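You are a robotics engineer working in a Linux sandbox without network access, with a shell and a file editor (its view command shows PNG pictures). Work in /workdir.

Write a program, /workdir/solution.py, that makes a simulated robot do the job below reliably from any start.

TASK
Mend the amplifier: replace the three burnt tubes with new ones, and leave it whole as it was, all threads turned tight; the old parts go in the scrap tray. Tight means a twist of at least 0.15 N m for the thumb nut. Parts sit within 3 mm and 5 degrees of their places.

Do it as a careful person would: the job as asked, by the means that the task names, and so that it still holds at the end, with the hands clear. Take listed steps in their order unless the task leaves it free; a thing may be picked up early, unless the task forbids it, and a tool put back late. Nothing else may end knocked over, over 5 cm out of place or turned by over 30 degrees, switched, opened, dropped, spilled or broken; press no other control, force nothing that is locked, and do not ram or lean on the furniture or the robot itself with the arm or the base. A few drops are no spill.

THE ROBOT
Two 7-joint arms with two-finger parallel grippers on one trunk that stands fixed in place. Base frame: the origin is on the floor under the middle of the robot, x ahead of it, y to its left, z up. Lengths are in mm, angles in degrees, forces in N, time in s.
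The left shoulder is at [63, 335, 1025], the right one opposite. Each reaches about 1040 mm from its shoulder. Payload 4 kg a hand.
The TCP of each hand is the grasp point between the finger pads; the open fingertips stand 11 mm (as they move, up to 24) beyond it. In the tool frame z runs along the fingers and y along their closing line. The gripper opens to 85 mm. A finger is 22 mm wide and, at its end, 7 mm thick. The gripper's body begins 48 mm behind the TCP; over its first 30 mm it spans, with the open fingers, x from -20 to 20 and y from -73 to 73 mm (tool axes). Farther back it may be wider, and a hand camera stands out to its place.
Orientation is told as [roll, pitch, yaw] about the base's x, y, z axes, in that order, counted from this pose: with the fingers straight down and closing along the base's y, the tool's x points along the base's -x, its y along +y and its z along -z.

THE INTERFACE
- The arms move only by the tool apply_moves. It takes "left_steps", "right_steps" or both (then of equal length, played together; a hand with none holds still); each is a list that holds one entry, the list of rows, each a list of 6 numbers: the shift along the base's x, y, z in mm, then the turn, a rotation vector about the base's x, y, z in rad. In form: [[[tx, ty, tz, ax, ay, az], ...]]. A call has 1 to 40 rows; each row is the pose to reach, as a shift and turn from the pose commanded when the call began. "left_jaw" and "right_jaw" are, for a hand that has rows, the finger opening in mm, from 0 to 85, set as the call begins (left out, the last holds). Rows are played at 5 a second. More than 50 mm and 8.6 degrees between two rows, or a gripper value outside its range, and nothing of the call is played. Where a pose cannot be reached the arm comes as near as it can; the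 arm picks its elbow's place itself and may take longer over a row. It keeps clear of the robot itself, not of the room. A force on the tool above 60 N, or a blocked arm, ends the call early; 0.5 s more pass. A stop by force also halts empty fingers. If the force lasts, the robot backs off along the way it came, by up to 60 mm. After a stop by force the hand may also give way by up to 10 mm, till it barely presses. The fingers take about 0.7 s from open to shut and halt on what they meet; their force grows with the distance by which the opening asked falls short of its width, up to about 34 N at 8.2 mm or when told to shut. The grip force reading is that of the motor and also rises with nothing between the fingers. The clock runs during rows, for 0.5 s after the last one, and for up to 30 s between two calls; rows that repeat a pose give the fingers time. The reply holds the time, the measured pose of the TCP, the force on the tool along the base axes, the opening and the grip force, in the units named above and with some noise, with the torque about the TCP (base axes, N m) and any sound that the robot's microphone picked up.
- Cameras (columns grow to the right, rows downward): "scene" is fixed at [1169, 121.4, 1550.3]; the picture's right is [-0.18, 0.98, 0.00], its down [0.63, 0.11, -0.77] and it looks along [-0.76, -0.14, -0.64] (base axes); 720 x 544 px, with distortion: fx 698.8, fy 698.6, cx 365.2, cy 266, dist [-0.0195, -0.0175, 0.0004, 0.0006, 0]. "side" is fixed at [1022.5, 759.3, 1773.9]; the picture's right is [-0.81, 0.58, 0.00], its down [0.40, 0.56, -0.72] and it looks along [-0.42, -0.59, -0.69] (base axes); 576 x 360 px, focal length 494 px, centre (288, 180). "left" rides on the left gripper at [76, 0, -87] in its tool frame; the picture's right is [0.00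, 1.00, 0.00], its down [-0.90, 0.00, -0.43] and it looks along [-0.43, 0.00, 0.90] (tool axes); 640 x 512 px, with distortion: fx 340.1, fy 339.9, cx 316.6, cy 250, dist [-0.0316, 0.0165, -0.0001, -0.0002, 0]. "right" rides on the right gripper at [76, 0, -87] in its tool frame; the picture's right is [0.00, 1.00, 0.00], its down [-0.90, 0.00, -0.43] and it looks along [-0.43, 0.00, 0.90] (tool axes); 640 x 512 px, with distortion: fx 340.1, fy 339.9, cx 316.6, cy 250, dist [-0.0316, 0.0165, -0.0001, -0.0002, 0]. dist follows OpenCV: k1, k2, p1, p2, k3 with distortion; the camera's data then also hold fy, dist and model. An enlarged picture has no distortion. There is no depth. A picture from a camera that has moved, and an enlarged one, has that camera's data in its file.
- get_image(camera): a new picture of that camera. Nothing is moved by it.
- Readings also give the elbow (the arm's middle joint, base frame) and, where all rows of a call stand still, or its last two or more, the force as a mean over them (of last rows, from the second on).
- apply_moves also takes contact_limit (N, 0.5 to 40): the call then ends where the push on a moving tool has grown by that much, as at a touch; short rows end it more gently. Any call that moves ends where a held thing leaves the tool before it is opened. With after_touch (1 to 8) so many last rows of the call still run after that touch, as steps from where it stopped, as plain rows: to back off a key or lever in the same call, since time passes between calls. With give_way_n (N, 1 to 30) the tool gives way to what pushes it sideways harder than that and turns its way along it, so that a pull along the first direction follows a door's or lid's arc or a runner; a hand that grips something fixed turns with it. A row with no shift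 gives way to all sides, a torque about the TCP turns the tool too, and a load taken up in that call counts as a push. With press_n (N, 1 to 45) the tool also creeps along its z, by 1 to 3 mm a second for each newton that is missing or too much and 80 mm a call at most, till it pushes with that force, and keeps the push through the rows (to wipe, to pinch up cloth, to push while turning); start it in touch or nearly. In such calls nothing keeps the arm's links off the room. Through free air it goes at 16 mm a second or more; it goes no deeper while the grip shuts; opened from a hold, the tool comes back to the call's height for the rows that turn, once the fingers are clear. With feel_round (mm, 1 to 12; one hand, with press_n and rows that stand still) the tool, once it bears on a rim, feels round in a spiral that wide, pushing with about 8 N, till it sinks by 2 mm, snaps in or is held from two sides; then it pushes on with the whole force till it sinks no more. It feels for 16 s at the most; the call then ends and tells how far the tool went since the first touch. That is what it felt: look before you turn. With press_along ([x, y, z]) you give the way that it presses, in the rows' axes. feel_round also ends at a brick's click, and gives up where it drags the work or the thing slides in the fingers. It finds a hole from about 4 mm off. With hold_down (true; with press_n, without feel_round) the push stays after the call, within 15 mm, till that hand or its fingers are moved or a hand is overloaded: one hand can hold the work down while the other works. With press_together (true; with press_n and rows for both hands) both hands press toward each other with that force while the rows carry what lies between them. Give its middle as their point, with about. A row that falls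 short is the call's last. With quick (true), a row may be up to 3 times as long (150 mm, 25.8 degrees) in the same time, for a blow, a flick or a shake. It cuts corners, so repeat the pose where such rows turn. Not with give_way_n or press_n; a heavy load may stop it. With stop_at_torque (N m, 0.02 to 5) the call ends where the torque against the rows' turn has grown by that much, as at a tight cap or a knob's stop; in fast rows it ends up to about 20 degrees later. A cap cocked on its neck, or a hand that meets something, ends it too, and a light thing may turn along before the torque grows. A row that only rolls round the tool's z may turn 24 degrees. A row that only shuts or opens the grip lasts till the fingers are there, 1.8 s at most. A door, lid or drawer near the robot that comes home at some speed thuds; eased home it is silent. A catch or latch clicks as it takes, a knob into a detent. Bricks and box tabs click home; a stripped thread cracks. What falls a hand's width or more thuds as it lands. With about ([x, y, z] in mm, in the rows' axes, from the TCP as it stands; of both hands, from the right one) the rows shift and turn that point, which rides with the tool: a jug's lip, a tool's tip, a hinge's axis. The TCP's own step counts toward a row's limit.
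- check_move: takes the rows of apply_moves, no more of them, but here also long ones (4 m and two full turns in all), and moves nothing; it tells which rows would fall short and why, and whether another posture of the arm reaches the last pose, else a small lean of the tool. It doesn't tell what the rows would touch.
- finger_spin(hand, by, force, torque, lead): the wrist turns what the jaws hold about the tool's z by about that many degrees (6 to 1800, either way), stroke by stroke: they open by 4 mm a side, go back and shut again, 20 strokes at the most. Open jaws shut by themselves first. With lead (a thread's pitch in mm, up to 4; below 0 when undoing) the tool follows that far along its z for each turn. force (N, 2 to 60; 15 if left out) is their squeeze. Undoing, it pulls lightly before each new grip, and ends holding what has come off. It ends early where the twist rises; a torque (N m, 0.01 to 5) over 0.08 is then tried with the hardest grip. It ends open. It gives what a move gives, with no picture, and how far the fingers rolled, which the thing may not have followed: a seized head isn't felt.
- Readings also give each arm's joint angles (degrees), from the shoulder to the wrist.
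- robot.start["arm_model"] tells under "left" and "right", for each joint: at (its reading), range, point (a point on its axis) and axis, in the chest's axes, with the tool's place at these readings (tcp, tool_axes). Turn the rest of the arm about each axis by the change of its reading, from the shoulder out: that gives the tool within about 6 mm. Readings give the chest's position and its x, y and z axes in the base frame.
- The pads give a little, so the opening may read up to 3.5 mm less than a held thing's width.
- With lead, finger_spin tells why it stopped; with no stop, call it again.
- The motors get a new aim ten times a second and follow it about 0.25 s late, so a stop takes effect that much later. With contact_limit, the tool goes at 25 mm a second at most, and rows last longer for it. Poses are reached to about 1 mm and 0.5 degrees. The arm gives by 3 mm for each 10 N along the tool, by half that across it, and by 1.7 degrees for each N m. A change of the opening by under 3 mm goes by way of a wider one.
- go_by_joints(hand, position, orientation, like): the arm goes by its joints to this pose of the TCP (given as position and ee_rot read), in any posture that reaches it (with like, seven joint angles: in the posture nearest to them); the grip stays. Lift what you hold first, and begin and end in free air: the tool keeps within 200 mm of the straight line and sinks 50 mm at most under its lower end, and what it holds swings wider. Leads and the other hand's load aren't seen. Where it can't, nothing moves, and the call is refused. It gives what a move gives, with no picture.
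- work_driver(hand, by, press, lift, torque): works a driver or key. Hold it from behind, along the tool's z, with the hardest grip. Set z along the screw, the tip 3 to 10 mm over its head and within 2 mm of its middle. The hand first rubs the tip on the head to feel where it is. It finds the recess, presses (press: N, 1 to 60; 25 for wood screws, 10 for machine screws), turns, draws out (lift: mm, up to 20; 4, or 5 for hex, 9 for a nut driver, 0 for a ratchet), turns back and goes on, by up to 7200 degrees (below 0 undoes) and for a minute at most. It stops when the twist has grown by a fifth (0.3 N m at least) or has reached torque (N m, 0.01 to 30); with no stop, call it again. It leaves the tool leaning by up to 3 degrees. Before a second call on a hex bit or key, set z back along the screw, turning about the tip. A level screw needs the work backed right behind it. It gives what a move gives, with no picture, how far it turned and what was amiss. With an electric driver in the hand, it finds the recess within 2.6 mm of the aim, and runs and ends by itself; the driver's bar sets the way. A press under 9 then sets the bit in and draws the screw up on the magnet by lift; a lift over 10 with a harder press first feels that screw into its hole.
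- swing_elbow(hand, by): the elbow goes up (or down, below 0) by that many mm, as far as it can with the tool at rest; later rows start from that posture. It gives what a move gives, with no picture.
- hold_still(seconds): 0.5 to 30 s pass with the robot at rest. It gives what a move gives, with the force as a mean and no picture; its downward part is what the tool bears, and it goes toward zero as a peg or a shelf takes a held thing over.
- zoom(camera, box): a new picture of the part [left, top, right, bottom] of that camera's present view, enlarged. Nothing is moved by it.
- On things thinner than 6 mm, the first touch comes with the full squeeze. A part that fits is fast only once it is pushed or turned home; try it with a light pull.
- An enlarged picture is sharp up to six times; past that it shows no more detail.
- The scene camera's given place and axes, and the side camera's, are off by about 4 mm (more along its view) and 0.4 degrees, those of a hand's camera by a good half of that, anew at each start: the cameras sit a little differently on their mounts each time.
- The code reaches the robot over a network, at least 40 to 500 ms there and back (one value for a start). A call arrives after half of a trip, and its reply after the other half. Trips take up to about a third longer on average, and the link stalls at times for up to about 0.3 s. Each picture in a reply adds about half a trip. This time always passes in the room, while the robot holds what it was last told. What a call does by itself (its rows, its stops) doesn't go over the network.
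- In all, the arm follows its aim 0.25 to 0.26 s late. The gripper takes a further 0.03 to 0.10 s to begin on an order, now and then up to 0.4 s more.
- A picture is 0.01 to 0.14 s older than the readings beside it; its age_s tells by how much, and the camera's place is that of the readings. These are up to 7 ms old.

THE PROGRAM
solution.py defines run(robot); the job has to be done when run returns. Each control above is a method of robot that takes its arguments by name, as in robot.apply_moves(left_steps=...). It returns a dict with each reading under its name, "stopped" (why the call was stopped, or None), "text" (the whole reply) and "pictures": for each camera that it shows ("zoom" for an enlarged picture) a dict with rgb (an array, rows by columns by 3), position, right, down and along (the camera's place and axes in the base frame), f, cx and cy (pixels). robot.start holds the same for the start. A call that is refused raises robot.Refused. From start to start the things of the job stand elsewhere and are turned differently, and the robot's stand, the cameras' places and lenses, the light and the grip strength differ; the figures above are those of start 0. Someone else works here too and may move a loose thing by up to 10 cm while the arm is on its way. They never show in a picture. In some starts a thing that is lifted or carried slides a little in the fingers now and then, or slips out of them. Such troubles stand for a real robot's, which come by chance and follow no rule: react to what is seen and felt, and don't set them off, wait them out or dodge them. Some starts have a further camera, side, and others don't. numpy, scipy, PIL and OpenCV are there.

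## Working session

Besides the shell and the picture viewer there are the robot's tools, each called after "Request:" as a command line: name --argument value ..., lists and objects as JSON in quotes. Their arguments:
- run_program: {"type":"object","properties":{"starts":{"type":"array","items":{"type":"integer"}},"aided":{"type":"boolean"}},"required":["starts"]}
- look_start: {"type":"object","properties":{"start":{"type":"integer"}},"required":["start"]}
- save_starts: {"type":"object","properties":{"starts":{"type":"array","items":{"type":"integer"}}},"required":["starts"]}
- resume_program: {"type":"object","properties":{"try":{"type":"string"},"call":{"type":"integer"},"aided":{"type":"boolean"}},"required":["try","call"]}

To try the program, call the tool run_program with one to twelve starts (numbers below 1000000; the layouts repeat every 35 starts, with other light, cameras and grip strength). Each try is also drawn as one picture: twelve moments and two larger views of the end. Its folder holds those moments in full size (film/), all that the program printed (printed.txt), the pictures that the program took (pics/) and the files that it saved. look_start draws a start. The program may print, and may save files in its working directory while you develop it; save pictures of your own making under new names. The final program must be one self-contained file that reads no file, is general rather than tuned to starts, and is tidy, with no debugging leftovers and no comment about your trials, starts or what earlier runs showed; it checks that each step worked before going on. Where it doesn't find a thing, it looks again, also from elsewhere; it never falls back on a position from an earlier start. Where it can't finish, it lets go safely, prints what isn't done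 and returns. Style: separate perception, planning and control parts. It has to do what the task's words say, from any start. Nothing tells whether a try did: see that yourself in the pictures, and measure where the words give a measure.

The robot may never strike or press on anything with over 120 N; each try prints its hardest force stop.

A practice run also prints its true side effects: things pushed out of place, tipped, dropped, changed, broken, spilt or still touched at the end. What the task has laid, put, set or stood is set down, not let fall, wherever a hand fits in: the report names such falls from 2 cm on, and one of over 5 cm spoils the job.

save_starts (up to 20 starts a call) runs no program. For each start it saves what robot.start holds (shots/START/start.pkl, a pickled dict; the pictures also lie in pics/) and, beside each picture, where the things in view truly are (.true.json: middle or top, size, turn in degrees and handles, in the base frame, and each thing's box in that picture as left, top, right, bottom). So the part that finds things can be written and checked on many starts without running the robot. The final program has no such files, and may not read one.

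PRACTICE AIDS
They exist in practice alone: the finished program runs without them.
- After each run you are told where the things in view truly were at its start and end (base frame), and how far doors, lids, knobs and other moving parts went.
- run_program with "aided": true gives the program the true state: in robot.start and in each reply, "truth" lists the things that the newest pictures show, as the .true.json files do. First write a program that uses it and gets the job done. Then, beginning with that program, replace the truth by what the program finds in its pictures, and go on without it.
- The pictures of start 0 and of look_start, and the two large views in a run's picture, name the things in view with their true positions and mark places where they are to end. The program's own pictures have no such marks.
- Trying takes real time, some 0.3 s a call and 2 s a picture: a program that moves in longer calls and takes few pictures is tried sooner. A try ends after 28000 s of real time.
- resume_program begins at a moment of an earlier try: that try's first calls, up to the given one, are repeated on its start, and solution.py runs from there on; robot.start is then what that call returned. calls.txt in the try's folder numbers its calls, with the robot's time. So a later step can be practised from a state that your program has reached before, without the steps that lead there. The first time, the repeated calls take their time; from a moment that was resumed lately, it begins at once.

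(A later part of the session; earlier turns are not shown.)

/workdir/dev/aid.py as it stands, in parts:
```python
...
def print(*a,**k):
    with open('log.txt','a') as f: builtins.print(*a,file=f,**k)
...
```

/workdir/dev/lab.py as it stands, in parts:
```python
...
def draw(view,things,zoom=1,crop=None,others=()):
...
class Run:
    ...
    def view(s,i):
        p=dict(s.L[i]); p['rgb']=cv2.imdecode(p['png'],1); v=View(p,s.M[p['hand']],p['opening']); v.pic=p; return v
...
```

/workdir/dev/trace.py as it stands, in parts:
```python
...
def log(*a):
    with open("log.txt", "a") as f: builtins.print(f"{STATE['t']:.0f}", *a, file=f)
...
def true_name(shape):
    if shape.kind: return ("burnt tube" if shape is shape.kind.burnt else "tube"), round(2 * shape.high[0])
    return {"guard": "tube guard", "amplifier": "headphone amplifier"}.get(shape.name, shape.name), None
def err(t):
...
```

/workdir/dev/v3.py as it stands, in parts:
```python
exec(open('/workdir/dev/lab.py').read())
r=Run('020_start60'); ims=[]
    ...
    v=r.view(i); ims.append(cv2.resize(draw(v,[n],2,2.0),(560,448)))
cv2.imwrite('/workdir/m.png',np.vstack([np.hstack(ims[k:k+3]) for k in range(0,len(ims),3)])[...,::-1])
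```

```bash
cd /workdir; head -2 runs/021_start0/log.txt; grep -A22 INJECT runs/021_start2/log.txt | cut -c1-260
```

```text
0 cwd /workdir/runs/021_start0
0 faults {('thumb nut', 1): 0.5, ('thumb nut', -1): 0.55}
519 INJECT drop burnt power tube [ 688.9 -151.3  989.4] [  73.1 -121.4  189.2]
521    apply_moves right ['heard: thud']  [ 681.6 -182.9 1052.6] 37.9
522 TROUBLE Astray the burnt power tube is not where it should be ['travel', 'go', 'faulty_glide', 'stay', 'play']
536  find#45 11s burnt power tube
565  find#48 21s burnt power tube <burnt power tube [ 836.2 -157.1  814.8] tilt92 b90.9 s0.24 ERR[204.2 203.9  -3.2] tilt92> <burnt power tube [ 837.5 -275.3  813.8] tilt91 b91.1 s0.21 ERR[205.5  85.7  -4.2] tilt92> <burnt power tube [831.8 -93.2 819.8] tilt10
597  find#51 20s burnt power tube <burnt power tube [ 833.  -107.1  820.1] tilt76 b-100.2 s0.24 ERR[201.  253.9   2.1] tilt92>
633  find#54 15s burnt power tube <burnt power tube [687.4 -45.5 864.1] tilt91 b-104.1 s0.19 ERR[ 55.4 315.5  46.1] tilt92> <burnt power tube [ 592.9 -284.9  814.7] tilt92 b88.1 s0.19 ERR[-39.1  76.1  -3.3] tilt92> <burnt power tube [513.2  19.3 814.3] tilt92 
668  find#57 16s burnt power tube <burnt power tube [ 630.7 -360.8  818.3] tilt91 b99.8 s0.47 ERR[-1.3  0.2  0.3] tilt92> <burnt power tube [ 836.8 -250.5  813.9] tilt91 b93.1 s0.25 ERR[204.8 110.5  -4.1] tilt92> <burnt power tube [ 887.9 -309.3  814.6] tilt93
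703  find#60 13s burnt power tube <burnt power tube [ 630.4 -361.1  820.2] tilt94 b98.9 s0.31 ERR[-1.6 -0.1  2.2] tilt92>
737  find#63 22s burnt power tube <burnt power tube [ 630.8 -361.1  818.6] tilt91 b100.1 s0.46 ERR[-1.2 -0.1  0.6] tilt92> <burnt power tube [ 677.  -250.7  821.9] tilt90 b-1.6 s0.18 ERR[ 45.  110.3   3.9] tilt92>
773  find#66 15s burnt power tube <burnt power tube [ 630.8 -361.   820.9] tilt95 b98.9 s0.31 ERR[-1.2  0.   2.9] tilt92>
814  find#69 23s burnt power tube <burnt power tube [767.3 -47.6 911.8] tilt93 b1.2 s0.23 ERR[135.3 313.4  93.8] tilt92>
855  find#72 18s burnt power tube <burnt power tube [657.8 211.6 837.2] tilt0 b0.0 s0.19 ERR[ 25.8 572.6  19.2] tilt92> <burnt power tube [671.1  85.4 865.7] tilt92 b-178.9 s0.19 ERR[ 39.1 446.4  47.7] tilt92> <burnt power tube [662.1 251.6 820.2] tilt106 b76.
893  find#75 16s burnt power tube <burnt power tube [663.  179.  821.2] tilt76 b-93.9 s0.23 ERR[ 31.  540.    3.2] tilt92> <burnt power tube [668.  289.9 819.3] tilt106 b84.9 s0.21 ERR[ 36.  650.9   1.3] tilt92>
923  find#78 17s burnt power tube <burnt power tube [660.5 184.1 820.7] tilt106 b88.8 s0.18 ERR[ 28.5 545.1   2.7] tilt92>
959  find#81 11s burnt power tube <burnt power tube [875.  488.9 815.6] tilt91 b91.1 s0.18 ERR[243.  849.9  -2.4] tilt92>
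987  find#84 12s burnt power tube <burnt power tube [532.6 535.3 814.6] tilt92 b87.4 s0.18 ERR[-99.4 896.3  -3.4] tilt92> <burnt power tube [545.4 355.  821.3] tilt77 b81.4 s0.17 ERR[-86.6 716.    3.3] tilt92>
1016  find#87 15s burnt power tube <burnt power tube [ 843.3 -259.7  814. ] tilt93 b-88.5 s0.21 ERR[211.3 101.3  -4. ] tilt92> <burnt power tube [ 892.7 -284.8  810.9] tilt94 b-85.4 s0.18 ERR[260.7  76.2  -7.1] tilt92>
1044  find#90 17s burnt power tube <burnt power tube [ 815.6 -181.3  809.5] tilt94 b-89.8 s0.18 ERR[183.6 179.7  -8.5] tilt92>
1077  find#93 14s burnt power tube <burnt power tube [ 813.8 -141.4  817.8] tilt77 b89.1 s0.15 ERR[181.8 219.6  -0.2] tilt92>
1100  find#96 12s burnt power tube <burnt power tube [ 813.2 -100.8  812.7] tilt94 b-88.5 s0.21 ERR[181.2 260.2  -5.3] tilt92>
1135  find#99 13s burnt power tube <burnt power tube [667.1 228.5 819.1] tilt103 b-90.0 s0.17 ERR[ 35.1 589.5   1.1] tilt92> <burnt power tube [665.4 175.  820.1] tilt104 b86.8 s0.16 ERR[ 33.4 536.    2.1] tilt92>
1164  find#102 12s burnt power tube <burnt power tube [ 840.4 -321.2  811.8] tilt91 b-90.3 s0.21 ERR[208.4  39.8  -6.2] tilt92> <burnt power tube [ 837.1 -201.3  819.2] tilt77 b-0.1 s0.20 ERR[205.1 159.7   1.2] tilt92>
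--
1446 INJECT drop new rectifier tube [638.9  76.6 972.4] [ -1.2  99.8 172. ]
1448    apply_moves left ['heard: thud']  [ 637.1   75.  1047.3] 0.0
1448 TROUBLE Astray the new rectifier tube is not where it should be ['travel', 'go', 'faulty_glide', 'stay', 'play']
1457  find#129 13s new rectifier tube
1486  find#132 17s new rectifier tube
1527  find#135 22s new rectifier tube <new rectifier tube [613.9  82.3 924.8] tilt91 b-6.1 s0.18 ERR[159.9  14.3 908.8] tilt92> <new rectifier tube [672.5 169.7 851.9] tilt0 b0.0 s0.15 ERR[218.5 101.7 835.9] tilt92> <new rectifier tube [632.8  51.4 889.4] tilt
1562  find#138 23s new rectifier tube <new rectifier tube [655.4 225.  821.3] tilt77 b-1.8 s0.26 ERR[201.4 157.  805.3] tilt92> <new rectifier tube [692.4 254.8 822.3] tilt77 b-2.0 s0.21 ERR[238.4 186.8 806.3] tilt92>
1612  find#141 20s new rectifier tube <new rectifier tube [ 564.3 -270.7  822. ] tilt111 b178.2 s0.18 ERR[ 110.3 -338.7  806. ] tilt92> <new rectifier tube [644.3 -48.8 925.1] tilt90 b-10.5 s0.15 ERR[ 190.3 -116.8  909.1] tilt92>
1649  find#144 25s new rectifier tube
1694  find#147 20s new rectifier tube <new rectifier tube [657.8 290.9 822.2] tilt76 b-2.0 s0.20 ERR[203.8 222.9 806.2] tilt92> <new rectifier tube [656.2 237.5 822. ] tilt76 b-1.6 s0.18 ERR[202.2 169.5 806. ] tilt92>
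1735  find#150 22s new rectifier tube <new rectifier tube [840.  158.5 821. ] tilt109 b-1.9 s0.18 ERR[386.   90.5 805. ] tilt92> <new rectifier tube [687.9 295.3 827.4] tilt91 b-1.6 s0.17 ERR[233.9 227.3 811.4] tilt92> <new rectifier tube [647.9 208.  822.5] t
1781  find#153 18s new rectifier tube <new rectifier tube [ 684.9 -399.8  822. ] tilt104 b-93.6 s0.14 ERR[ 230.9 -467.8  806. ] tilt92>
1822  find#156 17s new rectifier tube <new rectifier tube [ 619.8 -331.5  820. ] tilt90 b-2.9 s0.15 ERR[ 165.8 -399.5  804. ] tilt92> <new rectifier tube [ 825.  -206.4  839.2] tilt0 b0.0 s0.14 ERR[ 371.  -274.4  823.2] tilt92>
1857  find#159 15s new rectifier tube <new rectifier tube [552.6 657.3 823. ] tilt76 b0.1 s0.21 ERR[ 98.6 589.3 807. ] tilt92> <new rectifier tube [532.6 406.1 821.8] tilt104 b179.5 s0.18 ERR[ 78.6 338.1 805.8] tilt92>
1892  find#162 12s new rectifier tube <new rectifier tube [830.7 613.9 822.3] tilt78 b-2.7 s0.15 ERR[376.7 545.9 806.3] tilt92>
1921  find#165 18s new rectifier tube <new rectifier tube [743.7 285.2 822.6] tilt83 b-1.9 s0.34 ERR[289.7 217.2 806.6] tilt92>
1955  find#168 14s new rectifier tube <new rectifier tube [532.5 600.3 822.1] tilt103 b179.9 s0.21 ERR[ 78.5 532.3 806.1] tilt92> <new rectifier tube [552.8 620.6 822.9] tilt77 b-0.0 s0.19 ERR[ 98.8 552.6 806.9] tilt92> <new rectifier tube [553.  710.8 822. ] 
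1989  find#171 12s new rectifier tube <new rectifier tube [667.2 298.5 820.4] tilt109 b178.3 s0.18 ERR[213.2 230.5 804.4] tilt92> <new rectifier tube [647.6 238.  821.7] tilt104 b178.2 s0.17 ERR[193.6 170.  805.7] tilt92>
2017  find#174 12s new rectifier tube <new rectifier tube [709.6 321.5 852. ] tilt0 b-0.0 s0.15 ERR[255.6 253.5 836. ] tilt92>
2050  find#177 13s new rectifier tube <new rectifier tube [ 641.6 -226.7  814.6] tilt91 b86.8 s0.22 ERR[ 187.6 -294.7  798.6] tilt92> <new rectifier tube [ 524.7 -230.3  822.8] tilt106 b-180.0 s0.15 ERR[  70.7 -298.3  806.8] tilt92> <new rectifier tube [ 525. 
2078  find#180 13s new rectifier tube <new rectifier tube [526.7 330.2 821.4] tilt105 b179.9 s0.21 ERR[ 72.7 262.2 805.4] tilt92> <new rectifier tube [504.7 374.8 821.4] tilt105 b-179.9 s0.15 ERR[ 50.7 306.8 805.4] tilt92>
2112  find#183 19s new rectifier tube <new rectifier tube [654.2 297.1 824.2] tilt77 b178.1 s0.16 ERR[200.2 229.1 808.2] tilt92>
2141  find#186 20s new rectifier tube
--
2934 INJECT drop new preamp tube [627.2  80.4 992.8] [-13.3 102.2 192.4]
2935    apply_moves left ['heard: thud']  [ 622.7   81.7 1041.6] 32.5
2937    apply_moves left ['heard: thud']  [ 622.7   81.7 1041.6] 0.3
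2937 TROUBLE Astray the new preamp tube is not where it should be ['travel', 'go', 'faulty_glide', 'stay', 'play']
2950  find#254 13s new preamp tube <new preamp tube [657.4 155.1 814.2] tilt74 b2.5 s0.21 ERR[ 36.4 259.1 -64.8] tilt0> <new preamp tube [582.6  84.8 813.9] tilt77 b168.0 s0.18 ERR[-38.4 188.8 -65.1] tilt0> <new preamp tube [627.5 145.9 815.2] tilt106 b178.9 s
2986  find#257 21s new preamp tube <new preamp tube [534.1 224.  813.6] tilt100 b-179.7 s0.21 ERR[-86.9 328.  -65.4] tilt0> <new preamp tube [654.7 -46.2 908.5] tilt90 b166.2 s0.18 ERR[33.7 57.8 29.5] tilt0> <new preamp tube [646.4  56.5 876.5] tilt0 b0.0 s0.1
3026  find#260 16s new preamp tube <new preamp tube [615.1  86.2 858.7] tilt91 b-6.0 s0.21 ERR[ -5.9 190.2 -20.3] tilt0> <new preamp tube [675.8 170.5 826.3] tilt0 b0.0 s0.19 ERR[ 54.8 274.5 -52.7] tilt0> <new preamp tube [659.1 128.2 815.7] tilt107 b83.1 s0.1
3056  find#263 20s new preamp tube <new preamp tube [695.4 254.7 839.1] tilt0 b-0.0 s0.24 ERR[ 74.4 358.7 -39.9] tilt0> <new preamp tube [814.6 -75.6 814.7] tilt75 b-0.7 s0.20 ERR[193.6  28.4 -64.3] tilt0> <new preamp tube [833.5 150.5 817.7] tilt76 b0.4 s0.17
3102  find#266 16s new preamp tube <new preamp tube [599.5  25.9 876.6] tilt0 b-0.0 s0.16 ERR[-21.5 129.9  -2.4] tilt0> <new preamp tube [530.8 -10.1 814.9] tilt104 b179.9 s0.15 ERR[-90.2  93.9 -64.1] tilt0> <new preamp tube [531.1 -34.1 814.4] tilt104 b179.7 
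3138  find#269 14s new preamp tube <new preamp tube [540.4 443.7 813. ] tilt77 b-179.8 s0.24 ERR[-80.6 547.7 -66. ] tilt0> <new preamp tube [540.1 201.4 813.9] tilt76 b-179.4 s0.23 ERR[-80.9 305.4 -65.1] tilt0> <new preamp tube [539.9 221.  813.2] tilt76 b179.
3170  find#272 20s new preamp tube <new preamp tube [ 843.  -166.2  811.2] tilt71 b-0.1 s0.28 ERR[222.  -62.2 -67.8] tilt0> <new preamp tube [ 843.1 -132.4  811.1] tilt71 b-0.1 s0.28 ERR[222.1 -28.4 -67.9] tilt0> <new preamp tube [ 842.9 -149.9  811.6] tilt71 
3204  find#275 19s new preamp tube <new preamp tube [ 842.9 -169.9  815.3] tilt79 b-0.0 s0.24 ERR[221.9 -65.9 -63.7] tilt0> <new preamp tube [ 843.5 -132.1  812.3] tilt73 b2.0 s0.22 ERR[222.5 -28.1 -66.7] tilt0> <new preamp tube [ 825.2 -147.7  812.1] tilt72 b
3240  find#278 20s new preamp tube <new preamp tube [ 843.1 -165.8  813. ] tilt79 b-0.1 s0.32 ERR[222.1 -61.8 -66. ] tilt0> <new preamp tube [ 842.5 -132.1  813.8] tilt80 b-0.5 s0.32 ERR[221.5 -28.1 -65.2] tilt0> <new preamp tube [ 842.7 -150.   814.2] tilt77 
3287  find#281 15s new preamp tube <new preamp tube [666.1 237.9 823.4] tilt94 b178.1 s0.23 ERR[ 45.1 341.9 -55.6] tilt0> <new preamp tube [668.  293.2 823.6] tilt94 b178.0 s0.23 ERR[ 47.  397.2 -55.4] tilt0> <new preamp tube [635.5 211.7 811.1] tilt90 b178.1 
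3328  find#284 18s new preamp tube <new preamp tube [ 631.5 -219.8  815.9] tilt92 b86.3 s0.19 ERR[  10.5 -115.8  -63.1] tilt0> <new preamp tube [ 600.2 -349.7  816.5] tilt104 b178.9 s0.18 ERR[ -20.8 -245.7  -62.5] tilt0> <new preamp tube [ 598.6 -383.7  815. ]
3369  find#287 21s new preamp tube <new preamp tube [ 625.1 -383.5  818.9] tilt106 b2.9 s0.19 ERR[   4.1 -279.5  -60.1] tilt0> <new preamp tube [ 832.8 -207.7  814.9] tilt71 b-2.4 s0.18 ERR[ 211.8 -103.7  -64.1] tilt0> <new preamp tube [ 842.2 -270.6  826.2] t
3409  find#290 17s new preamp tube <new preamp tube [532.1 659.1 815.6] tilt104 b-179.6 s0.26 ERR[-88.9 763.1 -63.4] tilt0> <new preamp tube [532.5 391.3 814. ] tilt104 b-179.9 s0.23 ERR[-88.5 495.3 -65. ] tilt0> <new preamp tube [531.9 583.  817. ] tilt103 b-
3446  find#293 14s new preamp tube <new preamp tube [631.9 664.7 811. ] tilt94 b0.3 s0.19 ERR[ 10.9 768.7 -68. ] tilt0> <new preamp tube [879.4 499.6 813.2] tilt73 b1.4 s0.18 ERR[258.4 603.6 -65.8] tilt0> <new preamp tube [870.9 476.3 814.1] tilt78 b91.0 s0.17
3479  find#296 17s new preamp tube <new preamp tube [ 842.7 -170.5  812.2] tilt69 b0.3 s0.26 ERR[221.7 -66.5 -66.8] tilt0> <new preamp tube [ 842.7 -149.2  812.4] tilt69 b0.3 s0.24 ERR[221.7 -45.2 -66.6] tilt0> <new preamp tube [ 824.8 -221.3  812.7] tilt72 b-
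3516  find#299 12s new preamp tube <new preamp tube [571.5 726.3 814.9] tilt108 b0.7 s0.21 ERR[-49.5 830.3 -64.1] tilt0> <new preamp tube [530. 593. 816.] tilt108 b179.9 s0.18 ERR[-91. 697. -63.] tilt0> <new preamp tube [529.7 722.3 816.7] tilt108 b-179.6 s0.1
3545  find#302 13s new preamp tube <new preamp tube [689.6 230.5 838.9] tilt0 b0.0 s0.17 ERR[ 68.6 334.5 -40.1] tilt0> <new preamp tube [669.1 291.5 825.5] tilt89 b178.3 s0.17 ERR[ 48.1 395.5 -53.5] tilt0> <new preamp tube [645.7 206.5 818.2] tilt104 b178.2 s0
3570  find#305 14s new preamp tube <new preamp tube [531.5 448.1 815.7] tilt106 b-180.0 s0.22 ERR[-89.5 552.1 -63.3] tilt0> <new preamp tube [532.  374.5 814.3] tilt107 b179.5 s0.21 ERR[-89.  478.5 -64.7] tilt0> <new preamp tube [531.1 425.6 816.9] tilt107 b-1
3606  find#308 11s new preamp tube <new preamp tube [637.6 202.5 812.1] tilt72 b178.2 s0.16 ERR[ 16.6 306.5 -66.9] tilt0> <new preamp tube [737.1 171.4 811.5] tilt78 b166.8 s0.15 ERR[116.1 275.4 -67.5] tilt0> <new preamp tube [735.1 305.7 824.1] tilt92 b28.0 s
```

```bash
cd /workdir; grep -v "^[0-9]*  find\|confirm\|inhand" runs/021_start0/log.txt | awk '/INJECT/{p=1} p' | cut -c1-200 | grep -v "finger_spin" | head -90
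```

```text
362 INJECT drop thumb nut [570.4 101.8 966.5] [-21.3 114.3 165.9]
365 TROUBLE Astray the thumb nut is not where it should be ['travel', 'go', 'faulty_glide', 'stay', 'play']
472  plan 4s thumb nut 14 None
472  plan 4s thumb nut 27 arm1 lean105 c6.0+1.0 jaw42 tilt10
507 TROUBLE Astray the thumb nut is not where it should be ['fetch', 'grasp', 'approach', 'recheck']
623  plan 2s thumb nut 14 arm1 lean55 c6.0+0.4 jaw42 tilt0
636 TROUBLE Astray the thumb nut is not where it should be ['fetch', 'grasp', 'approach', 'recheck']
803  plan 9s thumb nut 14 arm1 lean55 c6.0+2.2 jaw42 tilt37
836  at thumb nut left [589.2 104.1 971.8] [ 13.  27. -31. 103.  65.  42.  90.]
841 TROUBLE Astray the thumb nut is not where it should be ['set_down', 'carry', 'fetch', 'grasp']
1572  plan 0s thumb nut 14 None
1572  plan 0s thumb nut 26 None
1572  plan 0s thumb nut 32 None
1572  plan 0s thumb nut 32 None
1572 TROUBLE Trouble no way was found to take hold of the thumb nut ['persist', 'set_down', 'carry', 'fetch', 'next_leg']
1572  plan 0s thumb nut 14 None
1572  plan 0s thumb nut 26 None
1572  plan 0s thumb nut 32 None
1572  plan 0s thumb nut 32 None
1572 TROUBLE Trouble no way was found to take hold of the thumb nut ['persist', 'set_down', 'carry', 'fetch', 'next_leg']
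1572 STEP take off the guard
1572  plan 1s guard 2 arm1 lean25 c1.0+0.2 jaw70 tilt25
1618  at guard left [599.8  -5.2 948. ] [ -5.  53. -58.  70.  26.  59.  42.]
1625  over guard left [673.4   0.4 912.7] tilt25 c0.4 jaw70 op52.9 [  2.  63. -58.  43.  28.  77.  58.]
1634  lowered [-0.6  1.1  2.9]
1634  release guard [-0.6  1.1  2.9] [-0.2  0.1 -0.8]
1638 STEP tell which preamp tube is burnt
1659  cap new second preamp tube 31.0
1659  cap burnt preamp tube 182.16666666666669
1659 STEP scrap the burnt preamp tube
1659  plan 12s burnt preamp tube 48 arm-1 lean20 c0.3+1.9 jaw39 tilt20
1688  at burnt preamp tube right [604.8 -54.6 902.3] [ 25.  41.  13.  78. -32.  56. -99.]
1689    apply_moves right ['heard: pop']  [604.5 -54.4 902.3] 20.6
1698  over burnt preamp tube right [ 599.5 -239.1  842.3] tilt32 c2.2 jaw39 op20.6 [ 10.  24.   0. 113.   3.  11.  -4.]
1710  lowered [-1.1 -1.  -0.2]
1710  release burnt preamp tube [-1.1 -1.1 -0.2] [-0.4 -1.1 -0.6]
1730 STEP scrap the burnt power tube
1730  plan 3s burnt power tube 48 arm-1 lean12 c0.0+0.4 jaw45 tilt12
1749  at burnt power tube right [596.   26.8 924.2] [ 34.  54. -16.  46.  25.  84.  78.]
1750    apply_moves right ['heard: pop']  [596.4  27.1 924.7] 26.7
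1759  over burnt power tube right [ 585.4 -327.6  857.1] tilt40 c1.3 jaw45 op26.7 [-31.  52. -26.  65. -17.  84. 100.]
1770  lowered [ 0.4  0.1 -0.6]
1770  release burnt power tube [ 0.4  0.1 -0.5] [ 0.5 -1.2  0.1]
1792 STEP scrap the burnt rectifier tube
1792  plan 1s burnt rectifier tube 48 arm-1 lean12 c0.0+0.4 jaw47 tilt12
1815  at burnt rectifier tube right [593.9  69.9 928. ] [  40.   49.   18.   55.  -24.   71. -122.]
1819    apply_moves right ['heard: pop']  [593.6  70.3 959.9] 28.1
1828  over burnt rectifier tube right [ 675.1 -313.8  859.6] tilt40 c1.1 jaw47 op28.1 [-26.  59. -29.  49. -15.  85. 123.]
1839  lowered [ 0.2  0.3 -0.6]
1839  release burnt rectifier tube [ 0.2  0.4 -0.5] [ 0.3 -0.4  0.1]
1861 STEP put in the new power tube
1886  plan 0s new power tube 1 arm1 lean12 c0.0+0.0 jaw45 tilt12
1898  at new power tube left [567.7 303.6 870.9] [-14.  47. -26.  75.  13.  72. -41.]
1906  over new power tube left [599.9  27.9 923.8] tilt12 c0.2 jaw45 op26.8 [ 15.  52. -23.  46.   6.  86. -81.]
1916    apply_moves left ['heard: snap'] stopped in row 13 (left hand): the force on the tool changed by as much as was asked; the commanded pose now l [599.6  27.4 923.7] 26.8
1917  lowered [-0.2 -0.4 -0.1]
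1928  plugged True [-0.2 -0.4 -0.1]
1928  release new power tube [-0.1 -0.6 -0.1] [-1.9 -0.5  0.4]
1942  measure#189 <new power tube [598.3  25.5 890.6] tilt0 b-130.1 s0.65 ERR[ 0.3 -0.5  0.6] tilt0> local [-0.  35.4 52.9] 0.3
1942 STEP put in the new rectifier tube
1957  plan 0s new rectifier tube 1 arm1 lean12 c0.0+0.0 jaw47 tilt12
1969  at new rectifier tube left [606.1 237.  876.3] [ -2.  50. -17.  64.   6.  77. -42.]
1980  over new rectifier tube left [593.5  69.2 928.1] tilt12 c0.2 jaw47 op28.5 [ 16.  49. -38.  58.  39.  86.  65.]
1988    apply_moves left ['heard: snap'] stopped in row 12 (left hand): the force on the tool changed by as much as was asked; the commanded pose now l [592.8  68.7 929.1] 28.5
1989  lowered [-0.7 -0.6  0.9]
2000  plugged True [-0.6 -0.5  1. ]
2000  release new rectifier tube [-0.2 -0.6  1. ] [-3.3 -0.5 -1.9]
2015  measure#197 <new rectifier tube [594.3  71.5 892.4] tilt0 b64.9 s0.61 ERR[ 0.3 -0.5  0.4] tilt0> local [-0.3 82.  52.7] 0.4
2015 STEP put in the new preamp tube
2667  plan 0s new preamp tube 1 arm1 lean65 c4.0+0.3 jaw39 tilt25
2683  at new preamp tube left [600.3 302.1 828.9] [ -7.  35. -10. 112.   0.   8.  12.]
2695  over new preamp tube left [589.4 -51.6 893.9] tilt63 c2.8 jaw30 op20.6 [ 57.  46.  -2. 101.  98.  56.  37.]
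2705  lowered [-0.1 -0.2  5. ]
2708    apply_moves left ['the left tool went since the first touch: [-3.3, -0.4, -7.0]', 'heard: snap'] stopped in row 2 (left hand): it sank and bears again, or is held from two sides; the commanded
2720  plugged True [-3.5 -0.5 -2.4]
2720  release new preamp tube [-2.  -0.5 -1.8] [-0.4  0.1 -0.8]
2735  measure#262 <new preamp tube [604.3 -50.4 878.2] tilt1 b4.9 s0.52 ERR[-0.7 -0.4 -0.8] tilt0> local [  0.6 -40.   51.6] 0.9
2735 STEP put the guard back
2735  plan 0s guard 1 arm1 lean25 c1.0+0.4 jaw70 tilt25
2748  at guard left [672.9   1.9 912.5] [  5.  60. -39.  48.  10.  69.  66.]
2754  over guard left [599.7  -6.4 948.1] tilt25 c0.2 jaw70 op52.1 [  2.  45. -41.  66.   8.  61.  53.]
2761  lowered [ 0.7 -0.7 10.6]
2765    apply_moves left ['the left tool went since the first touch: [-0.6, 0.7, -5.1]'] stopped in row 2 (left hand): it sank and bears again, or is held from two sides; the commanded pose is now th 
2774    apply_moves left ['the left tool went since the first touch: [-0.4, 0.7, -4.4]'] stopped in row 2 (left hand): it sank and bears again, or is held from two sides; the commanded pose is now th 
2775  release guard [0.2 0.4 1.1] [ 0.8  0.1 -0.6]
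2790  measure#267 <guard [600.9 -10.1 939.2] tilt3 b5.0 s0.53 ERR[-0.1 -0.1  0.2] tilt5> local [  0.5   0.3 144.3] 2.9
2790 STEP screw the thumb nut tight
2790  plan 1s thumb nut 1 None
2790  plan 0s thumb nut 28 arm-1 lean90 c6.0+7.9 jaw42 tilt4
2826 TROUBLE Astray the thumb nut is not where it should be ['carry', 'fetch', 'grasp', 'approach']
```

```bash
cd /workdir; grep "thumb nut\|INJECT\|TROUBLE\|STEP" runs/021_start0/log.txt | awk '/INJECT/{p=1} p' | grep -v "STEP scrap\|STEP put in" | sed 's/thumb nut //g; s/  */ /g' | cut -c1-215 | head -75
```

```text
362 INJECT drop [570.4 101.8 966.5] [-21.3 114.3 165.9]
365 TROUBLE Astray the is not where it should be ['travel', 'go', 'faulty_glide', 'stay', 'play']
382 find#32 8s <[608.4 74.1 954.3] tilt57 b5.0 s0.28 ERR[ 39.4 -27.9 8.3] tilt16> <[610.5 47.9 954.9] tilt57 b6.4 s0.28 ERR[ 41.5 -54.1 8.9] tilt16> <[568.7 102.4 954.7] tilt47 b-155.7 s0.26 ERR[-0.3 0.4 8.7] tilt16
407 find#35 12s <[612.6 48.7 905.1] tilt180 b-0.0 s0.27 ERR[ 43.6 -53.3 -40.9] tilt16> <[573.6 27.1 905.1] tilt0 b0.0 s0.27 ERR[ 4.6 -74.9 -40.9] tilt16> <[562.6 61.2 860.9] tilt86 b-175.9 s0.24 ERR[ -6.4 -40.8 -85.
444 find#38 9s <[583.6 52. 910.4] tilt88 b74.8 s0.39 ERR[ 14.6 -50. -35.6] tilt16> <[613.3 118.8 860.8] tilt89 b96.3 s0.33 ERR[ 44.3 16.8 -85.2] tilt16> <[686.5 -11. 861.3] tilt56 b3.7 s0.26 ERR[ 117.5 -113. -84.7] 
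472 find#41 10s <[630.3 12.7 956.6] tilt95 b4.6 s0.49 ERR[ 61.3 -89.3 10.6] tilt16> <[579.4 68.7 909.6] tilt50 b165.4 s0.34 ERR[ 10.4 -33.3 -36.4] tilt16> <[614.5 79.5 953.6] tilt84 b-175.2 s0.25 ERR[ 45.5 -22.5 7.6
472 plan 4s 14 None
472 plan 4s 27 arm1 lean105 c6.0+1.0 jaw42 tilt10
507 confirm#41 <[626. 20. 956.6] tilt95 b-10.5 s0.14 ERR[ 57. -82. 10.6] tilt16> moved [-4.2 9.2 0. ]
507 TROUBLE Astray the is not where it should be ['fetch', 'grasp', 'approach', 'recheck']
530 find#45 10s <[606.9 68.6 958.7] tilt57 b7.0 s0.18 ERR[ 37.9 -33.4 12.7] tilt16> <[629.7 -26.2 862.5] tilt88 b-176.4 s0.16 ERR[ 60.7 -128.2 -83.5] tilt16>
560 find#48 11s <[768.3 51.1 811.7] tilt60 b-0.6 s0.28 ERR[ 199.3 -50.9 -134.3] tilt16> <[773.7 -18.4 812.3] tilt90 b-91.8 s0.20 ERR[ 204.7 -120.4 -133.7] tilt16> <[768.1 68.7 811.5] tilt57 b-0.7 s0.20 ERR[ 199.1 -3
592 find#51 10s <[647.3 123.8 861.1] tilt58 b-83.5 s0.34 ERR[ 78.3 21.8 -84.9] tilt16> <[616.4 119.3 861.7] tilt89 b93.9 s0.33 ERR[ 47.4 17.3 -84.3] tilt16> <[669.6 95.7 908.7] tilt53 b1.9 s0.19 ERR[100.6 -6.3 -37.3
623 find#54 7s <[607.3 107.1 951.6] tilt55 b5.7 s0.42 ERR[38.3 5.1 5.6] tilt16> <[598.1 125.9 956.9] tilt94 b92.9 s0.34 ERR[29.1 23.9 10.9] tilt16> <[662.6 123.9 862.2] tilt91 b90.4 s0.21 ERR[ 93.6 21.9 -83.8] tilt1
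623 plan 2s 14 arm1 lean55 c6.0+0.4 jaw42 tilt0
636 confirm#54 <[607.6 106.9 951.5] tilt55 b5.6 s0.11 ERR[38.6 4.9 5.5] tilt16> moved [ 0.2 -0.1 -0. ]
636 TROUBLE Astray the is not where it should be ['fetch', 'grasp', 'approach', 'recheck']
655 find#58 8s <[568.6 102.6 951.7] tilt180 b0.0 s0.25 ERR[-0.4 0.6 5.7] tilt16> <[633.5 91.2 861.8] tilt92 b4.8 s0.24 ERR[ 64.5 -10.8 -84.2] tilt16> <[660.9 121.3 862.8] tilt83 b94.3 s0.24 ERR[ 91.9 19.3 -83.2] til
681 find#61 9s <[494.4 252.2 812.4] tilt92 b179.8 s0.33 ERR[ -74.6 150.2 -133.6] tilt16> <[579.4 28. 905.1] tilt0 b0.0 s0.29 ERR[ 10.4 -74. -40.9] tilt16> <[568.3 99.5 955. ] tilt49 b-174.0 s0.27 ERR[-0.7 -2.5 9. ] 
703 find#64 7s <[494.9 237.3 812.6] tilt88 b-0.0 s0.26 ERR[ -74.1 135.3 -133.4] tilt16> <[492.6 203.4 811.2] tilt90 b1.6 s0.19 ERR[ -76.4 101.4 -134.8] tilt16> <[498.8 281.6 811.5] tilt90 b-177.6 s0.14 ERR[ -70.2 17
726 find#67 10s <[572.1 78. 909.8] tilt91 b-42.6 s0.18 ERR[ 3.1 -24. -36.2] tilt16> <[600.8 1.7 861. ] tilt92 b102.5 s0.14 ERR[ 31.8 -100.3 -85. ] tilt16>
755 find#70 10s <[607.6 80.8 955.2] tilt58 b5.4 s0.36 ERR[ 38.6 -21.2 9.2] tilt16> <[656.9 117. 862.1] tilt91 b96.4 s0.28 ERR[ 87.9 15. -83.9] tilt16> <[686.3 -5.1 861.3] tilt56 b3.5 s0.26 ERR[ 117.3 -107.1 -84.7] t
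781 find#73 9s <[566.9 100.2 951.5] tilt0 b-0.0 s0.23 ERR[-2.1 -1.8 5.5] tilt16> <[615.9 54.4 955.6] tilt86 b4.0 s0.21 ERR[ 46.9 -47.6 9.6] tilt16> <[629.5 31.7 956.6] tilt86 b-178.7 s0.18 ERR[ 60.5 -70.3 10.6] tilt
803 find#76 9s <[608.2 105. 956.3] tilt92 b-175.1 s0.47 ERR[39.2 3. 10.3] tilt16> <[623.4 90.8 957.7] tilt88 b4.8 s0.44 ERR[ 54.4 -11.2 11.7] tilt16> <[678.4 124.5 860.4] tilt86 b94.9 s0.30 ERR[109.4 22.5 -85.6] til
803 plan 9s 14 arm1 lean55 c6.0+2.2 jaw42 tilt37
828 confirm#76 <[614.7 108.4 956.3] tilt92 b-163.6 s0.14 ERR[45.7 6.4 10.3] tilt16> moved [6.2 4.7 0. ]
836 at left [589.2 104.1 971.8] [ 13. 27. -31. 103. 65. 42. 90.]
841 TROUBLE Astray the is not where it should be ['set_down', 'carry', 'fetch', 'grasp']
856 find#80 8s <[567.3 101.1 951.4] tilt0 b0.0 s0.27 ERR[-1.7 -0.9 4.4] tilt13> <[672.9 112.6 862.2] tilt84 b95.8 s0.24 ERR[103.9 10.6 -84.8] tilt13> <[633.7 87.7 862.7] tilt92 b4.8 s0.24 ERR[ 64.7 -14.3 -84.3] tilt
882 find#83 9s <[494.5 255.7 812.4] tilt92 b-179.9 s0.36 ERR[ -74.5 153.7 -134.6] tilt13> <[580. 27.3 905.1] tilt0 b0.0 s0.30 ERR[ 11. -74.7 -41.9] tilt13> <[766.5 -30.2 811.3] tilt50 b5.7 s0.29 ERR[ 197.5 -132.2 -1
905 find#86 7s <[494.8 207.1 812.5] tilt88 b0.1 s0.27 ERR[ -74.2 105.1 -134.5] tilt13> <[494.7 242. 812.7] tilt88 b-0.0 s0.26 ERR[ -74.3 140. -134.3] tilt13> <[498. 287.2 811.6] tilt92 b-180.0 s0.16 ERR[ -71. 185.2 
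928 find#89 9s <[611.5 -4.8 955.1] tilt47 b5.8 s0.34 ERR[ 42.5 -106.8 8.1] tilt13> <[602.7 82.9 955.5] tilt48 b4.3 s0.20 ERR[ 33.7 -19.1 8.5] tilt13> <[606.2 47.7 861.1] tilt50 b14.8 s0.17 ERR[ 37.2 -54.3 -85.9] til
955 find#92 7s <[787.7 -22.8 808.5] tilt93 b89.5 s0.22 ERR[ 218.7 -124.8 -138.5] tilt13> <[769.9 -49.6 811.5] tilt51 b-1.9 s0.22 ERR[ 200.9 -151.6 -135.5] tilt13> <[795.3 -64.5 812.6] tilt47 b1.2 s0.16 ERR[ 226.3 -1
989 find#95 10s <[646.2 121.9 862.3] tilt90 b96.2 s0.29 ERR[ 77.2 19.9 -84.7] tilt13> <[560.1 77.4 861. ] tilt92 b-175.6 s0.26 ERR[ -8.9 -24.6 -86. ] tilt13> <[686.8 -10.8 861.3] tilt56 b3.5 s0.25 ERR[ 117.8 -112.8 
1020 find#98 8s <[667.9 123.8 861.6] tilt91 b94.1 s0.25 ERR[ 98.9 21.8 -85.4] tilt13> <[593.8 125.4 956.1] tilt89 b-82.5 s0.25 ERR[24.8 23.4 9.1] tilt13> <[605.9 112.6 905.1] tilt180 b-0.0 s0.22 ERR[ 36.9 10.6 -41.9
1043 find#101 14s <[836. 182.6 811.7] tilt57 b1.3 s0.38 ERR[ 267. 80.6 -135.3] tilt13> <[854.3 183.8 813.5] tilt51 b1.3 s0.36 ERR[ 285.3 81.8 -133.5] tilt13> <[609.8 103. 905.1] tilt0 b0.0 s0.27 ERR[ 40.8 1. -41.9] 
1067 find#104 11s <[795.3 184. 809.2] tilt98 b-179.7 s0.35 ERR[ 226.3 82. -137.8] tilt13> <[795.5 131.4 808.4] tilt94 b-179.0 s0.33 ERR[ 226.5 29.4 -138.6] tilt13> <[856.5 196.8 813. ] tilt49 b-0.5 s0.25 ERR[ 287.5 
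1087 find#107 10s <[822.8 185.5 810.6] tilt83 b-2.8 s0.34 ERR[ 253.8 83.5 -136.4] tilt13> <[857. 196.6 812.2] tilt53 b-1.6 s0.23 ERR[ 288. 94.6 -134.8] tilt13> <[857.3 182. 812. ] tilt52 b1.5 s0.22 ERR[ 288.3 80. -1
1113 find#110 10s <[649.7 309.8 826.5] tilt51 b-13.8 s0.38 ERR[ 80.7 207.8 -120.5] tilt13> <[634.2 275.4 811.3] tilt53 b-13.7 s0.25 ERR[ 65.2 173.4 -135.7] tilt13> <[494.3 329.6 811.9] tilt87 b0.1 s0.23 ERR[ -74.7 2
1144 find#113 7s <[616.7 301. 812.5] tilt86 b77.4 s0.23 ERR[ 47.7 199. -134.5] tilt13> <[595.7 304.1 807.6] tilt180 b-0.0 s0.21 ERR[ 26.7 202.1 -139.4] tilt13> <[632.4 262.9 827.7] tilt94 b-15.1 s0.20 ERR[ 63.4 160.
1172 find#116 11s <[ 660.8 -262.8 811.2] tilt50 b11.0 s0.35 ERR[ 91.8 -364.8 -135.8] tilt13> <[627.3 -60.6 862.5] tilt91 b110.6 s0.32 ERR[ 58.3 -162.6 -84.5] tilt13> <[ 678.6 -135.3 861.1] tilt51 b103.8 s0.24 ERR[ 1
1203 find#119 6s <[ 714.9 -314.4 813.3] tilt98 b-172.0 s0.31 ERR[ 145.9 -416.4 -133.7] tilt13>
1223 find#122 5s <[605.5 -74.8 909.6] tilt48 b4.9 s0.31 ERR[ 36.5 -176.8 -37.4] tilt13> <[596.8 -14. 862.5] tilt89 b112.8 s0.28 ERR[ 27.8 -116. -84.5] tilt13> <[667.9 -99.2 909.6] tilt90 b-175.0 s0.25 ERR[ 98.9 -201
1253 find#125 12s <[848. 195.9 810.4] tilt52 b-0.5 s0.35 ERR[ 279. 93.9 -136.6] tilt13> <[816.6 196.9 811.2] tilt56 b-3.9 s0.34 ERR[ 247.6 94.9 -135.8] tilt13> <[631.1 266.8 825. ] tilt88 b-14.4 s0.27 ERR[ 62.1 164.
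1281 find#128 7s <[809.1 181.2 810.3] tilt86 b-1.0 s0.32 ERR[ 240.1 79.2 -136.7] tilt13> <[856.8 196.8 813.8] tilt56 b-0.6 s0.24 ERR[ 287.8 94.8 -133.2] tilt13> <[843.8 214.6 811.6] tilt60 b89.8 s0.22 ERR[ 274.8 112
1303 find#131 10s <[780.9 188.2 816.1] tilt92 b-180.0 s0.37 ERR[ 211.9 86.2 -130.9] tilt13> <[774.7 146.6 813. ] tilt93 b179.9 s0.36 ERR[ 205.7 44.6 -134. ] tilt13> <[857.3 195.7 812.9] tilt54 b2.1 s0.29 ERR[ 288.3 
1331 find#134 13s <[ 798.1 -248.7 811.6] tilt49 b164.5 s0.23 ERR[ 229.1 -350.7 -135.4] tilt13> <[796.3 -98. 811.5] tilt52 b-146.8 s0.23 ERR[ 227.3 -200. -135.5] tilt13> <[768.1 -51.4 812.1] tilt87 b-5.1 s0.22 ERR[ 1
1365 find#137 11s <[494.4 447.2 810.2] tilt86 b-0.1 s0.37 ERR[ -74.6 345.2 -136.8] tilt13> <[493.9 619.2 812.1] tilt86 b0.1 s0.36 ERR[ -75.1 517.2 -134.9] tilt13> <[494.1 586.4 809.9] tilt86 b0.1 s0.36 ERR[ -74.9 48
1390 find#140 9s <[489. 437.8 812.2] tilt90 b-2.3 s0.14 ERR[ -80. 335.8 -134.8] tilt13>
1416 find#143 10s <[440.8 585.1 813.1] tilt95 b-46.8 s0.16 ERR[-128.2 483.1 -133.9] tilt13> <[489.7 580.5 811.8] tilt89 b-0.3 s0.15 ERR[ -79.3 478.5 -135.2] tilt13> <[488. 605. 813.8] tilt93 b3.5 s0.15 ERR[ -81. 503
1447 find#146 10s <[494.6 538.4 811.1] tilt88 b0.1 s0.25 ERR[ -74.4 436.4 -135.9] tilt13> <[494.5 573.6 812.2] tilt88 b0.1 s0.25 ERR[ -74.5 471.6 -134.8] tilt13> <[493.5 603.7 812.3] tilt92 b-179.9 s0.17 ERR[ -75.5 
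1481 find#149 8s <[ 630.7 -408.4 809.7] tilt88 b88.0 s0.20 ERR[ 61.7 -510.4 -137.3] tilt13> <[ 627.1 -384.9 810.1] tilt53 b-87.0 s0.17 ERR[ 58.1 -486.9 -136.9] tilt13> <[ 661. -251.5 810.2] tilt51 b10.1 s0.17 ERR[ 9
1513 find#152 7s <[774.5 676.8 811.9] tilt52 b1.6 s0.21 ERR[ 205.5 574.8 -135.1] tilt13> <[858.1 524. 813. ] tilt92 b72.6 s0.21 ERR[ 289.1 422. -134. ] tilt13> <[835.6 649.9 811.9] tilt52 b88.2 s0.19 ERR[ 266.6 547.
1546 find#155 9s <[ 815.6 -213. 812.2] tilt52 b-1.2 s0.34 ERR[ 246.6 -315. -134.8] tilt13> <[ 815.6 -238.3 811.6] tilt52 b-1.3 s0.32 ERR[ 246.6 -340.3 -135.4] tilt13> <[ 814. -298. 812.1] tilt52 b-1.0 s0.31 ERR[ 245
1572 find#158 9s <[ 768.3 -160.1 814.5] tilt94 b179.9 s0.43 ERR[ 199.3 -262.1 -132.5] tilt13> <[ 770.7 -259.9 813.3] tilt99 b0.9 s0.33 ERR[ 201.7 -361.9 -133.7] tilt13> <[ 769.3 -216.4 812.3] tilt100 b1.0 s0.28 ERR[
1572 plan 0s 14 None
1572 plan 0s 26 None
1572 plan 0s 32 None
1572 plan 0s 32 None
1572 TROUBLE Trouble no way was found to take hold of the ['persist', 'set_down', 'carry', 'fetch', 'next_leg']
1572 plan 0s 14 None
1572 plan 0s 26 None
1572 plan 0s 32 None
1572 plan 0s 32 None
1572 TROUBLE Trouble no way was found to take hold of the ['persist', 'set_down', 'carry', 'fetch', 'next_leg']
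1572 STEP take off the guard
1638 STEP tell which preamp tube is burnt
2735 STEP put the guard back
2790 STEP screw the tight
2790 plan 1s 1 None
2790 plan 0s 28 arm-1 lean90 c6.0+7.9 jaw42 tilt4
2818 confirm#267 <[ 765. -153.6 814.5] tilt94 b178.6 s0.13 ERR[ 197. -256.6 -135.5] tilt5> moved [-3.3 6.3 -0. ]
2826 TROUBLE Astray the is not where it should be ['carry', 'fetch', 'grasp', 'approach']
2848 find#271 11s <[ 812.4 -203. 810.4] tilt54 b-3.1 s0.28 ERR[ 244.4 -306. -139.6] tilt5> <[ 811.9 -108.3 812.1] tilt44 b-3.7 s0.23 ERR[ 243.9 -211.3 -137.9] tilt5> <[ 757.6 -107.5 814.2] tilt102 b179.2 s0.23 ERR[ 
2875 find#274 17s <[ 840.7 -106.6 807.5] tilt0 b0.0 s0.25 ERR[ 272.7 -209.6 -142.5] tilt5> <[ 792.8 -246.5 807.5] tilt0 b0.0 s0.24 ERR[ 224.8 -349.5 -142.5] tilt5> <[ 845.5 -248.2 807.5] tilt0 b-0.0 s0.24 ERR[ 277.5
```

```bash
cd /workdir; grep -B8 -A3 "thud" runs/020_start60/log.txt | cut -c1-250 | tail -24; grep -n "" runs/020_start60/calls.txt | awk -F: '$1>0' | grep -n -i "leav\|left the\|slip" | head; grep -l "thud" runs/*/log.txt | tr '\n' ' '; python - <<'EOF'
exec(open('/workdir/dev/lab.py').read())
r=Run('021_start0'); ims=[]
for i in (29,30,31,55,56,57,77,78):
    v=r.view(i); im=draw(v,[]); cv2.putText(im,f"{i}",(5,20),0,0.7,(255,255,0),2); ims.append(cv2.resize(im,(420,336)))
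cv2.imwrite('/workdir/m.png',np.vstack([np.hstack(ims[k:k+4]) for k in range(0,len(ims),4)])[...,::-1])
EOF
```

```text
994  lowered [ 0.2  0.3 19.4]
999    apply_moves left ['the left tool went since the first touch: [2.2, 1.7, -19.0]'] stopped in row 2 (left hand): it sank and bears again, or is held from two sides; the commanded pose is now th [535.5 -12.6 948. ] 52.0
1001  release guard [2.6 1.7 0.2] [ 0.5  0.  -0.1]
1017  measure#83 <guard [535.3 -18.4 938.5] tilt1 b3.0 s0.57 ERR[ 0.3 -0.4  0.5] tilt0> local [  2.3   0.5 143.7] 1.5
1017 STEP screw the thumb nut tight
1017  plan 4s thumb nut 1 arm1 lean0 c0.0+3.0 jaw33 tilt0
1024  confirm#83 <thumb nut [600.  -14.2 857.4] tilt0 b-176.6 s0.55 ERR[-0.  -0.2 -0.6] tilt0> moved [-1.   0.8  0.1]
1030  at thumb nut left [599.8 -14.4 876.2] [ 34.  53.   3.  54.  -2.  73. -35.]
1038    apply_moves left ['heard: thud'] stopped in row 10 (left hand): the held thing left the tool; the commanded pose is now the measured one [ 588.7  -15.1 1008.5] 0.0
1040 TROUBLE Astray the thumb nut is not where it should be ['travel', 'go', 'glide', 'play']
1063  find#87 1s thumb nut <thumb nut [626.   27.  857.4] tilt180 b-0.0 s0.53 ERR[ 1.  -0.  -0.6] tilt180>
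1063  plan 0s thumb nut 1 None
runs/016_start0/log.txt runs/020_start60/log.txt runs/021_start1/log.txt runs/021_start2/log.txt 
```

View /workdir/m.png

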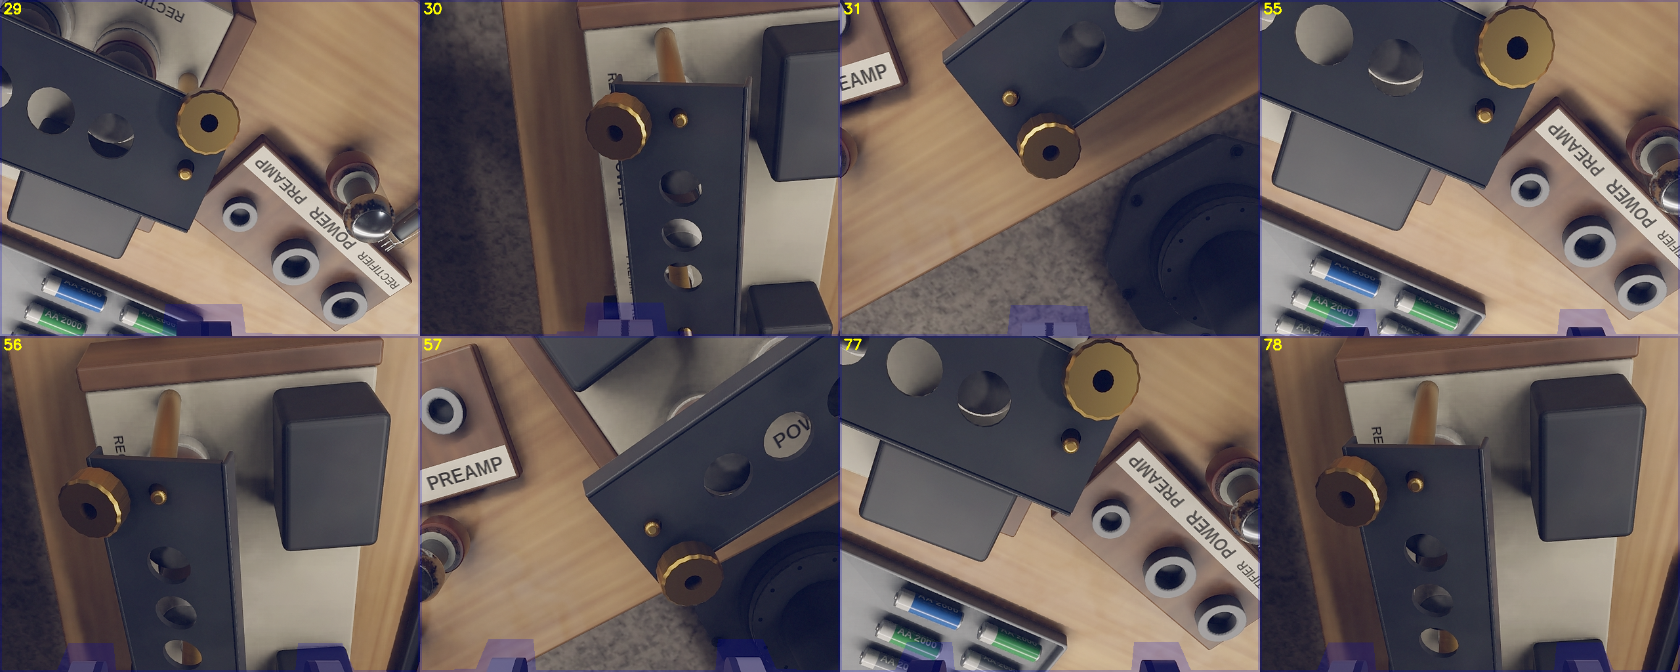

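```bash
cd /workdir; grep -A5 INJECT runs/021_start1/log.txt runs/021_start3/log.txt | cut -d: -f2- | cut -c1-330; python - <<'EOF'
exec(open('/workdir/dev/lab.py').read())
ims=[]
for d in ('021_start1','021_start3'):
    r=Run(d); t=[float(l.split()[0]) for l in open(r.d+'/log.txt') if 'INJECT' in l][0]
    for i in [i for i,p in enumerate(r.L) if p['t']>t][:3]:
        v=r.view(i); im=draw(v,[]); cv2.putText(im,f"{i}",(5,20),0,0.7,(255,255,0),2); ims.append(cv2.resize(im,(520,416)))
    print([u for u in r.L[i]['truth'] if u['name']=='tube guard'])
cv2.imwrite('/workdir/m.png',np.vstack([np.hstack(ims[k:k+3]) for k in range(0,len(ims),3)])[...,::-1])
EOF
```

```text
404 INJECT drop guard [628.2 -14.6 999.3] [ 63.7  -0.3 199.6]
 thud']  [ 628.9   -9.8 1004. ] 64.4
runs/021_start1/log.txt-407 TROUBLE Astray the guard is not where it should be ['travel', 'go', 'faulty_glide', 'stay', 'play']
runs/021_start1/log.txt-418  find#34 6s guard <guard [ 746.2 -153.1  808.3] tilt3 b3.2 s0.26 ERR[ 158.2 -139.1  -69.7] tilt104> <guard [740.3 -35.7 805.3] tilt0 b3.8 s0.16 ERR[152.3 -21.7 -72.7] tilt104>
runs/021_start1/log.txt-443  find#37 9s guard <guard [ 747.3 -160.   803.3] tilt5 b153.1 s0.30 ERR[ 159.3 -146.   -74.7] tilt104> <guard [ 791.2 -163.4  805.2] tilt0 b-0.8 s0.26 ERR[ 203.2 -149.4  -72.8] tilt104>
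runs/021_start1/log.txt-478  find#40 6s guard <guard [ 797.5 -186.9  803.4] tilt8 b-5.6 s0.28 ERR[ 209.5 -172.9  -74.6] tilt104> <guard [ 748.3 -185.3  803.2] tilt5 b163.7 s0.24 ERR[ 160.3 -171.3  -74.8] tilt104>
--
967 INJECT drop guard [ 572.3 -150.1 1002.9] [ 16.4  -0.3 201.7]
runs/021_start3/log.txt-969 TROUBLE Astray the guard is not where it should be ['travel', 'go', 'faulty_glide', 'stay', 'play']
runs/021_start3/log.txt-984  find#84 6s guard <guard [ 741.4 -186.1  806.7] tilt0 b0.2 s0.21 ERR[ 163.4  -33.1 -118.3] tilt79> <guard [ 732.3 -137.2  797.4] tilt28 b-1.3 s0.19 ERR[ 154.3   15.8 -127.6] tilt79>
runs/021_start3/log.txt-1013  find#87 8s guard <guard [ 734.5 -307.3  810.8] tilt26 b2.7 s0.20 ERR[ 156.5 -154.3 -114.2] tilt79>
runs/021_start3/log.txt-1038  find#90 6s guard <guard [ 793.3 -314.3  806.5] tilt3 b0.0 s0.33 ERR[ 215.3 -161.3 -118.5] tilt79> <guard [ 740.1 -308.6  810.4] tilt19 b177.4 s0.31 ERR[ 162.1 -155.6 -114.6] tilt79>
runs/021_start3/log.txt-1066  find#93 6s guard <guard [ 796.6 -336.5  806.1] tilt9 b10.3 s0.27 ERR[ 218.6 -183.5 -118.9] tilt79> <guard [ 748.1 -332.3  806.7] tilt0 b0.3 s0.20 ERR[ 170.1 -179.3 -118.3] tilt79>
[{'name': 'tube guard', 'centre': [588.0, -14.0, 878.0], 'size': [256.0, 52.0, 11.0], 'yaw': -92.0, 'tilt': 104, 'foot_top_z': [851.0, 904.0]}]
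[{'name': 'tube guard', 'centre': [578.0, -153.0, 925.0], 'size': [256.0, 52.0, 11.0], 'yaw': -100.0, 'tilt': 79, 'foot_top_z': [895.0, 955.0]}]
```

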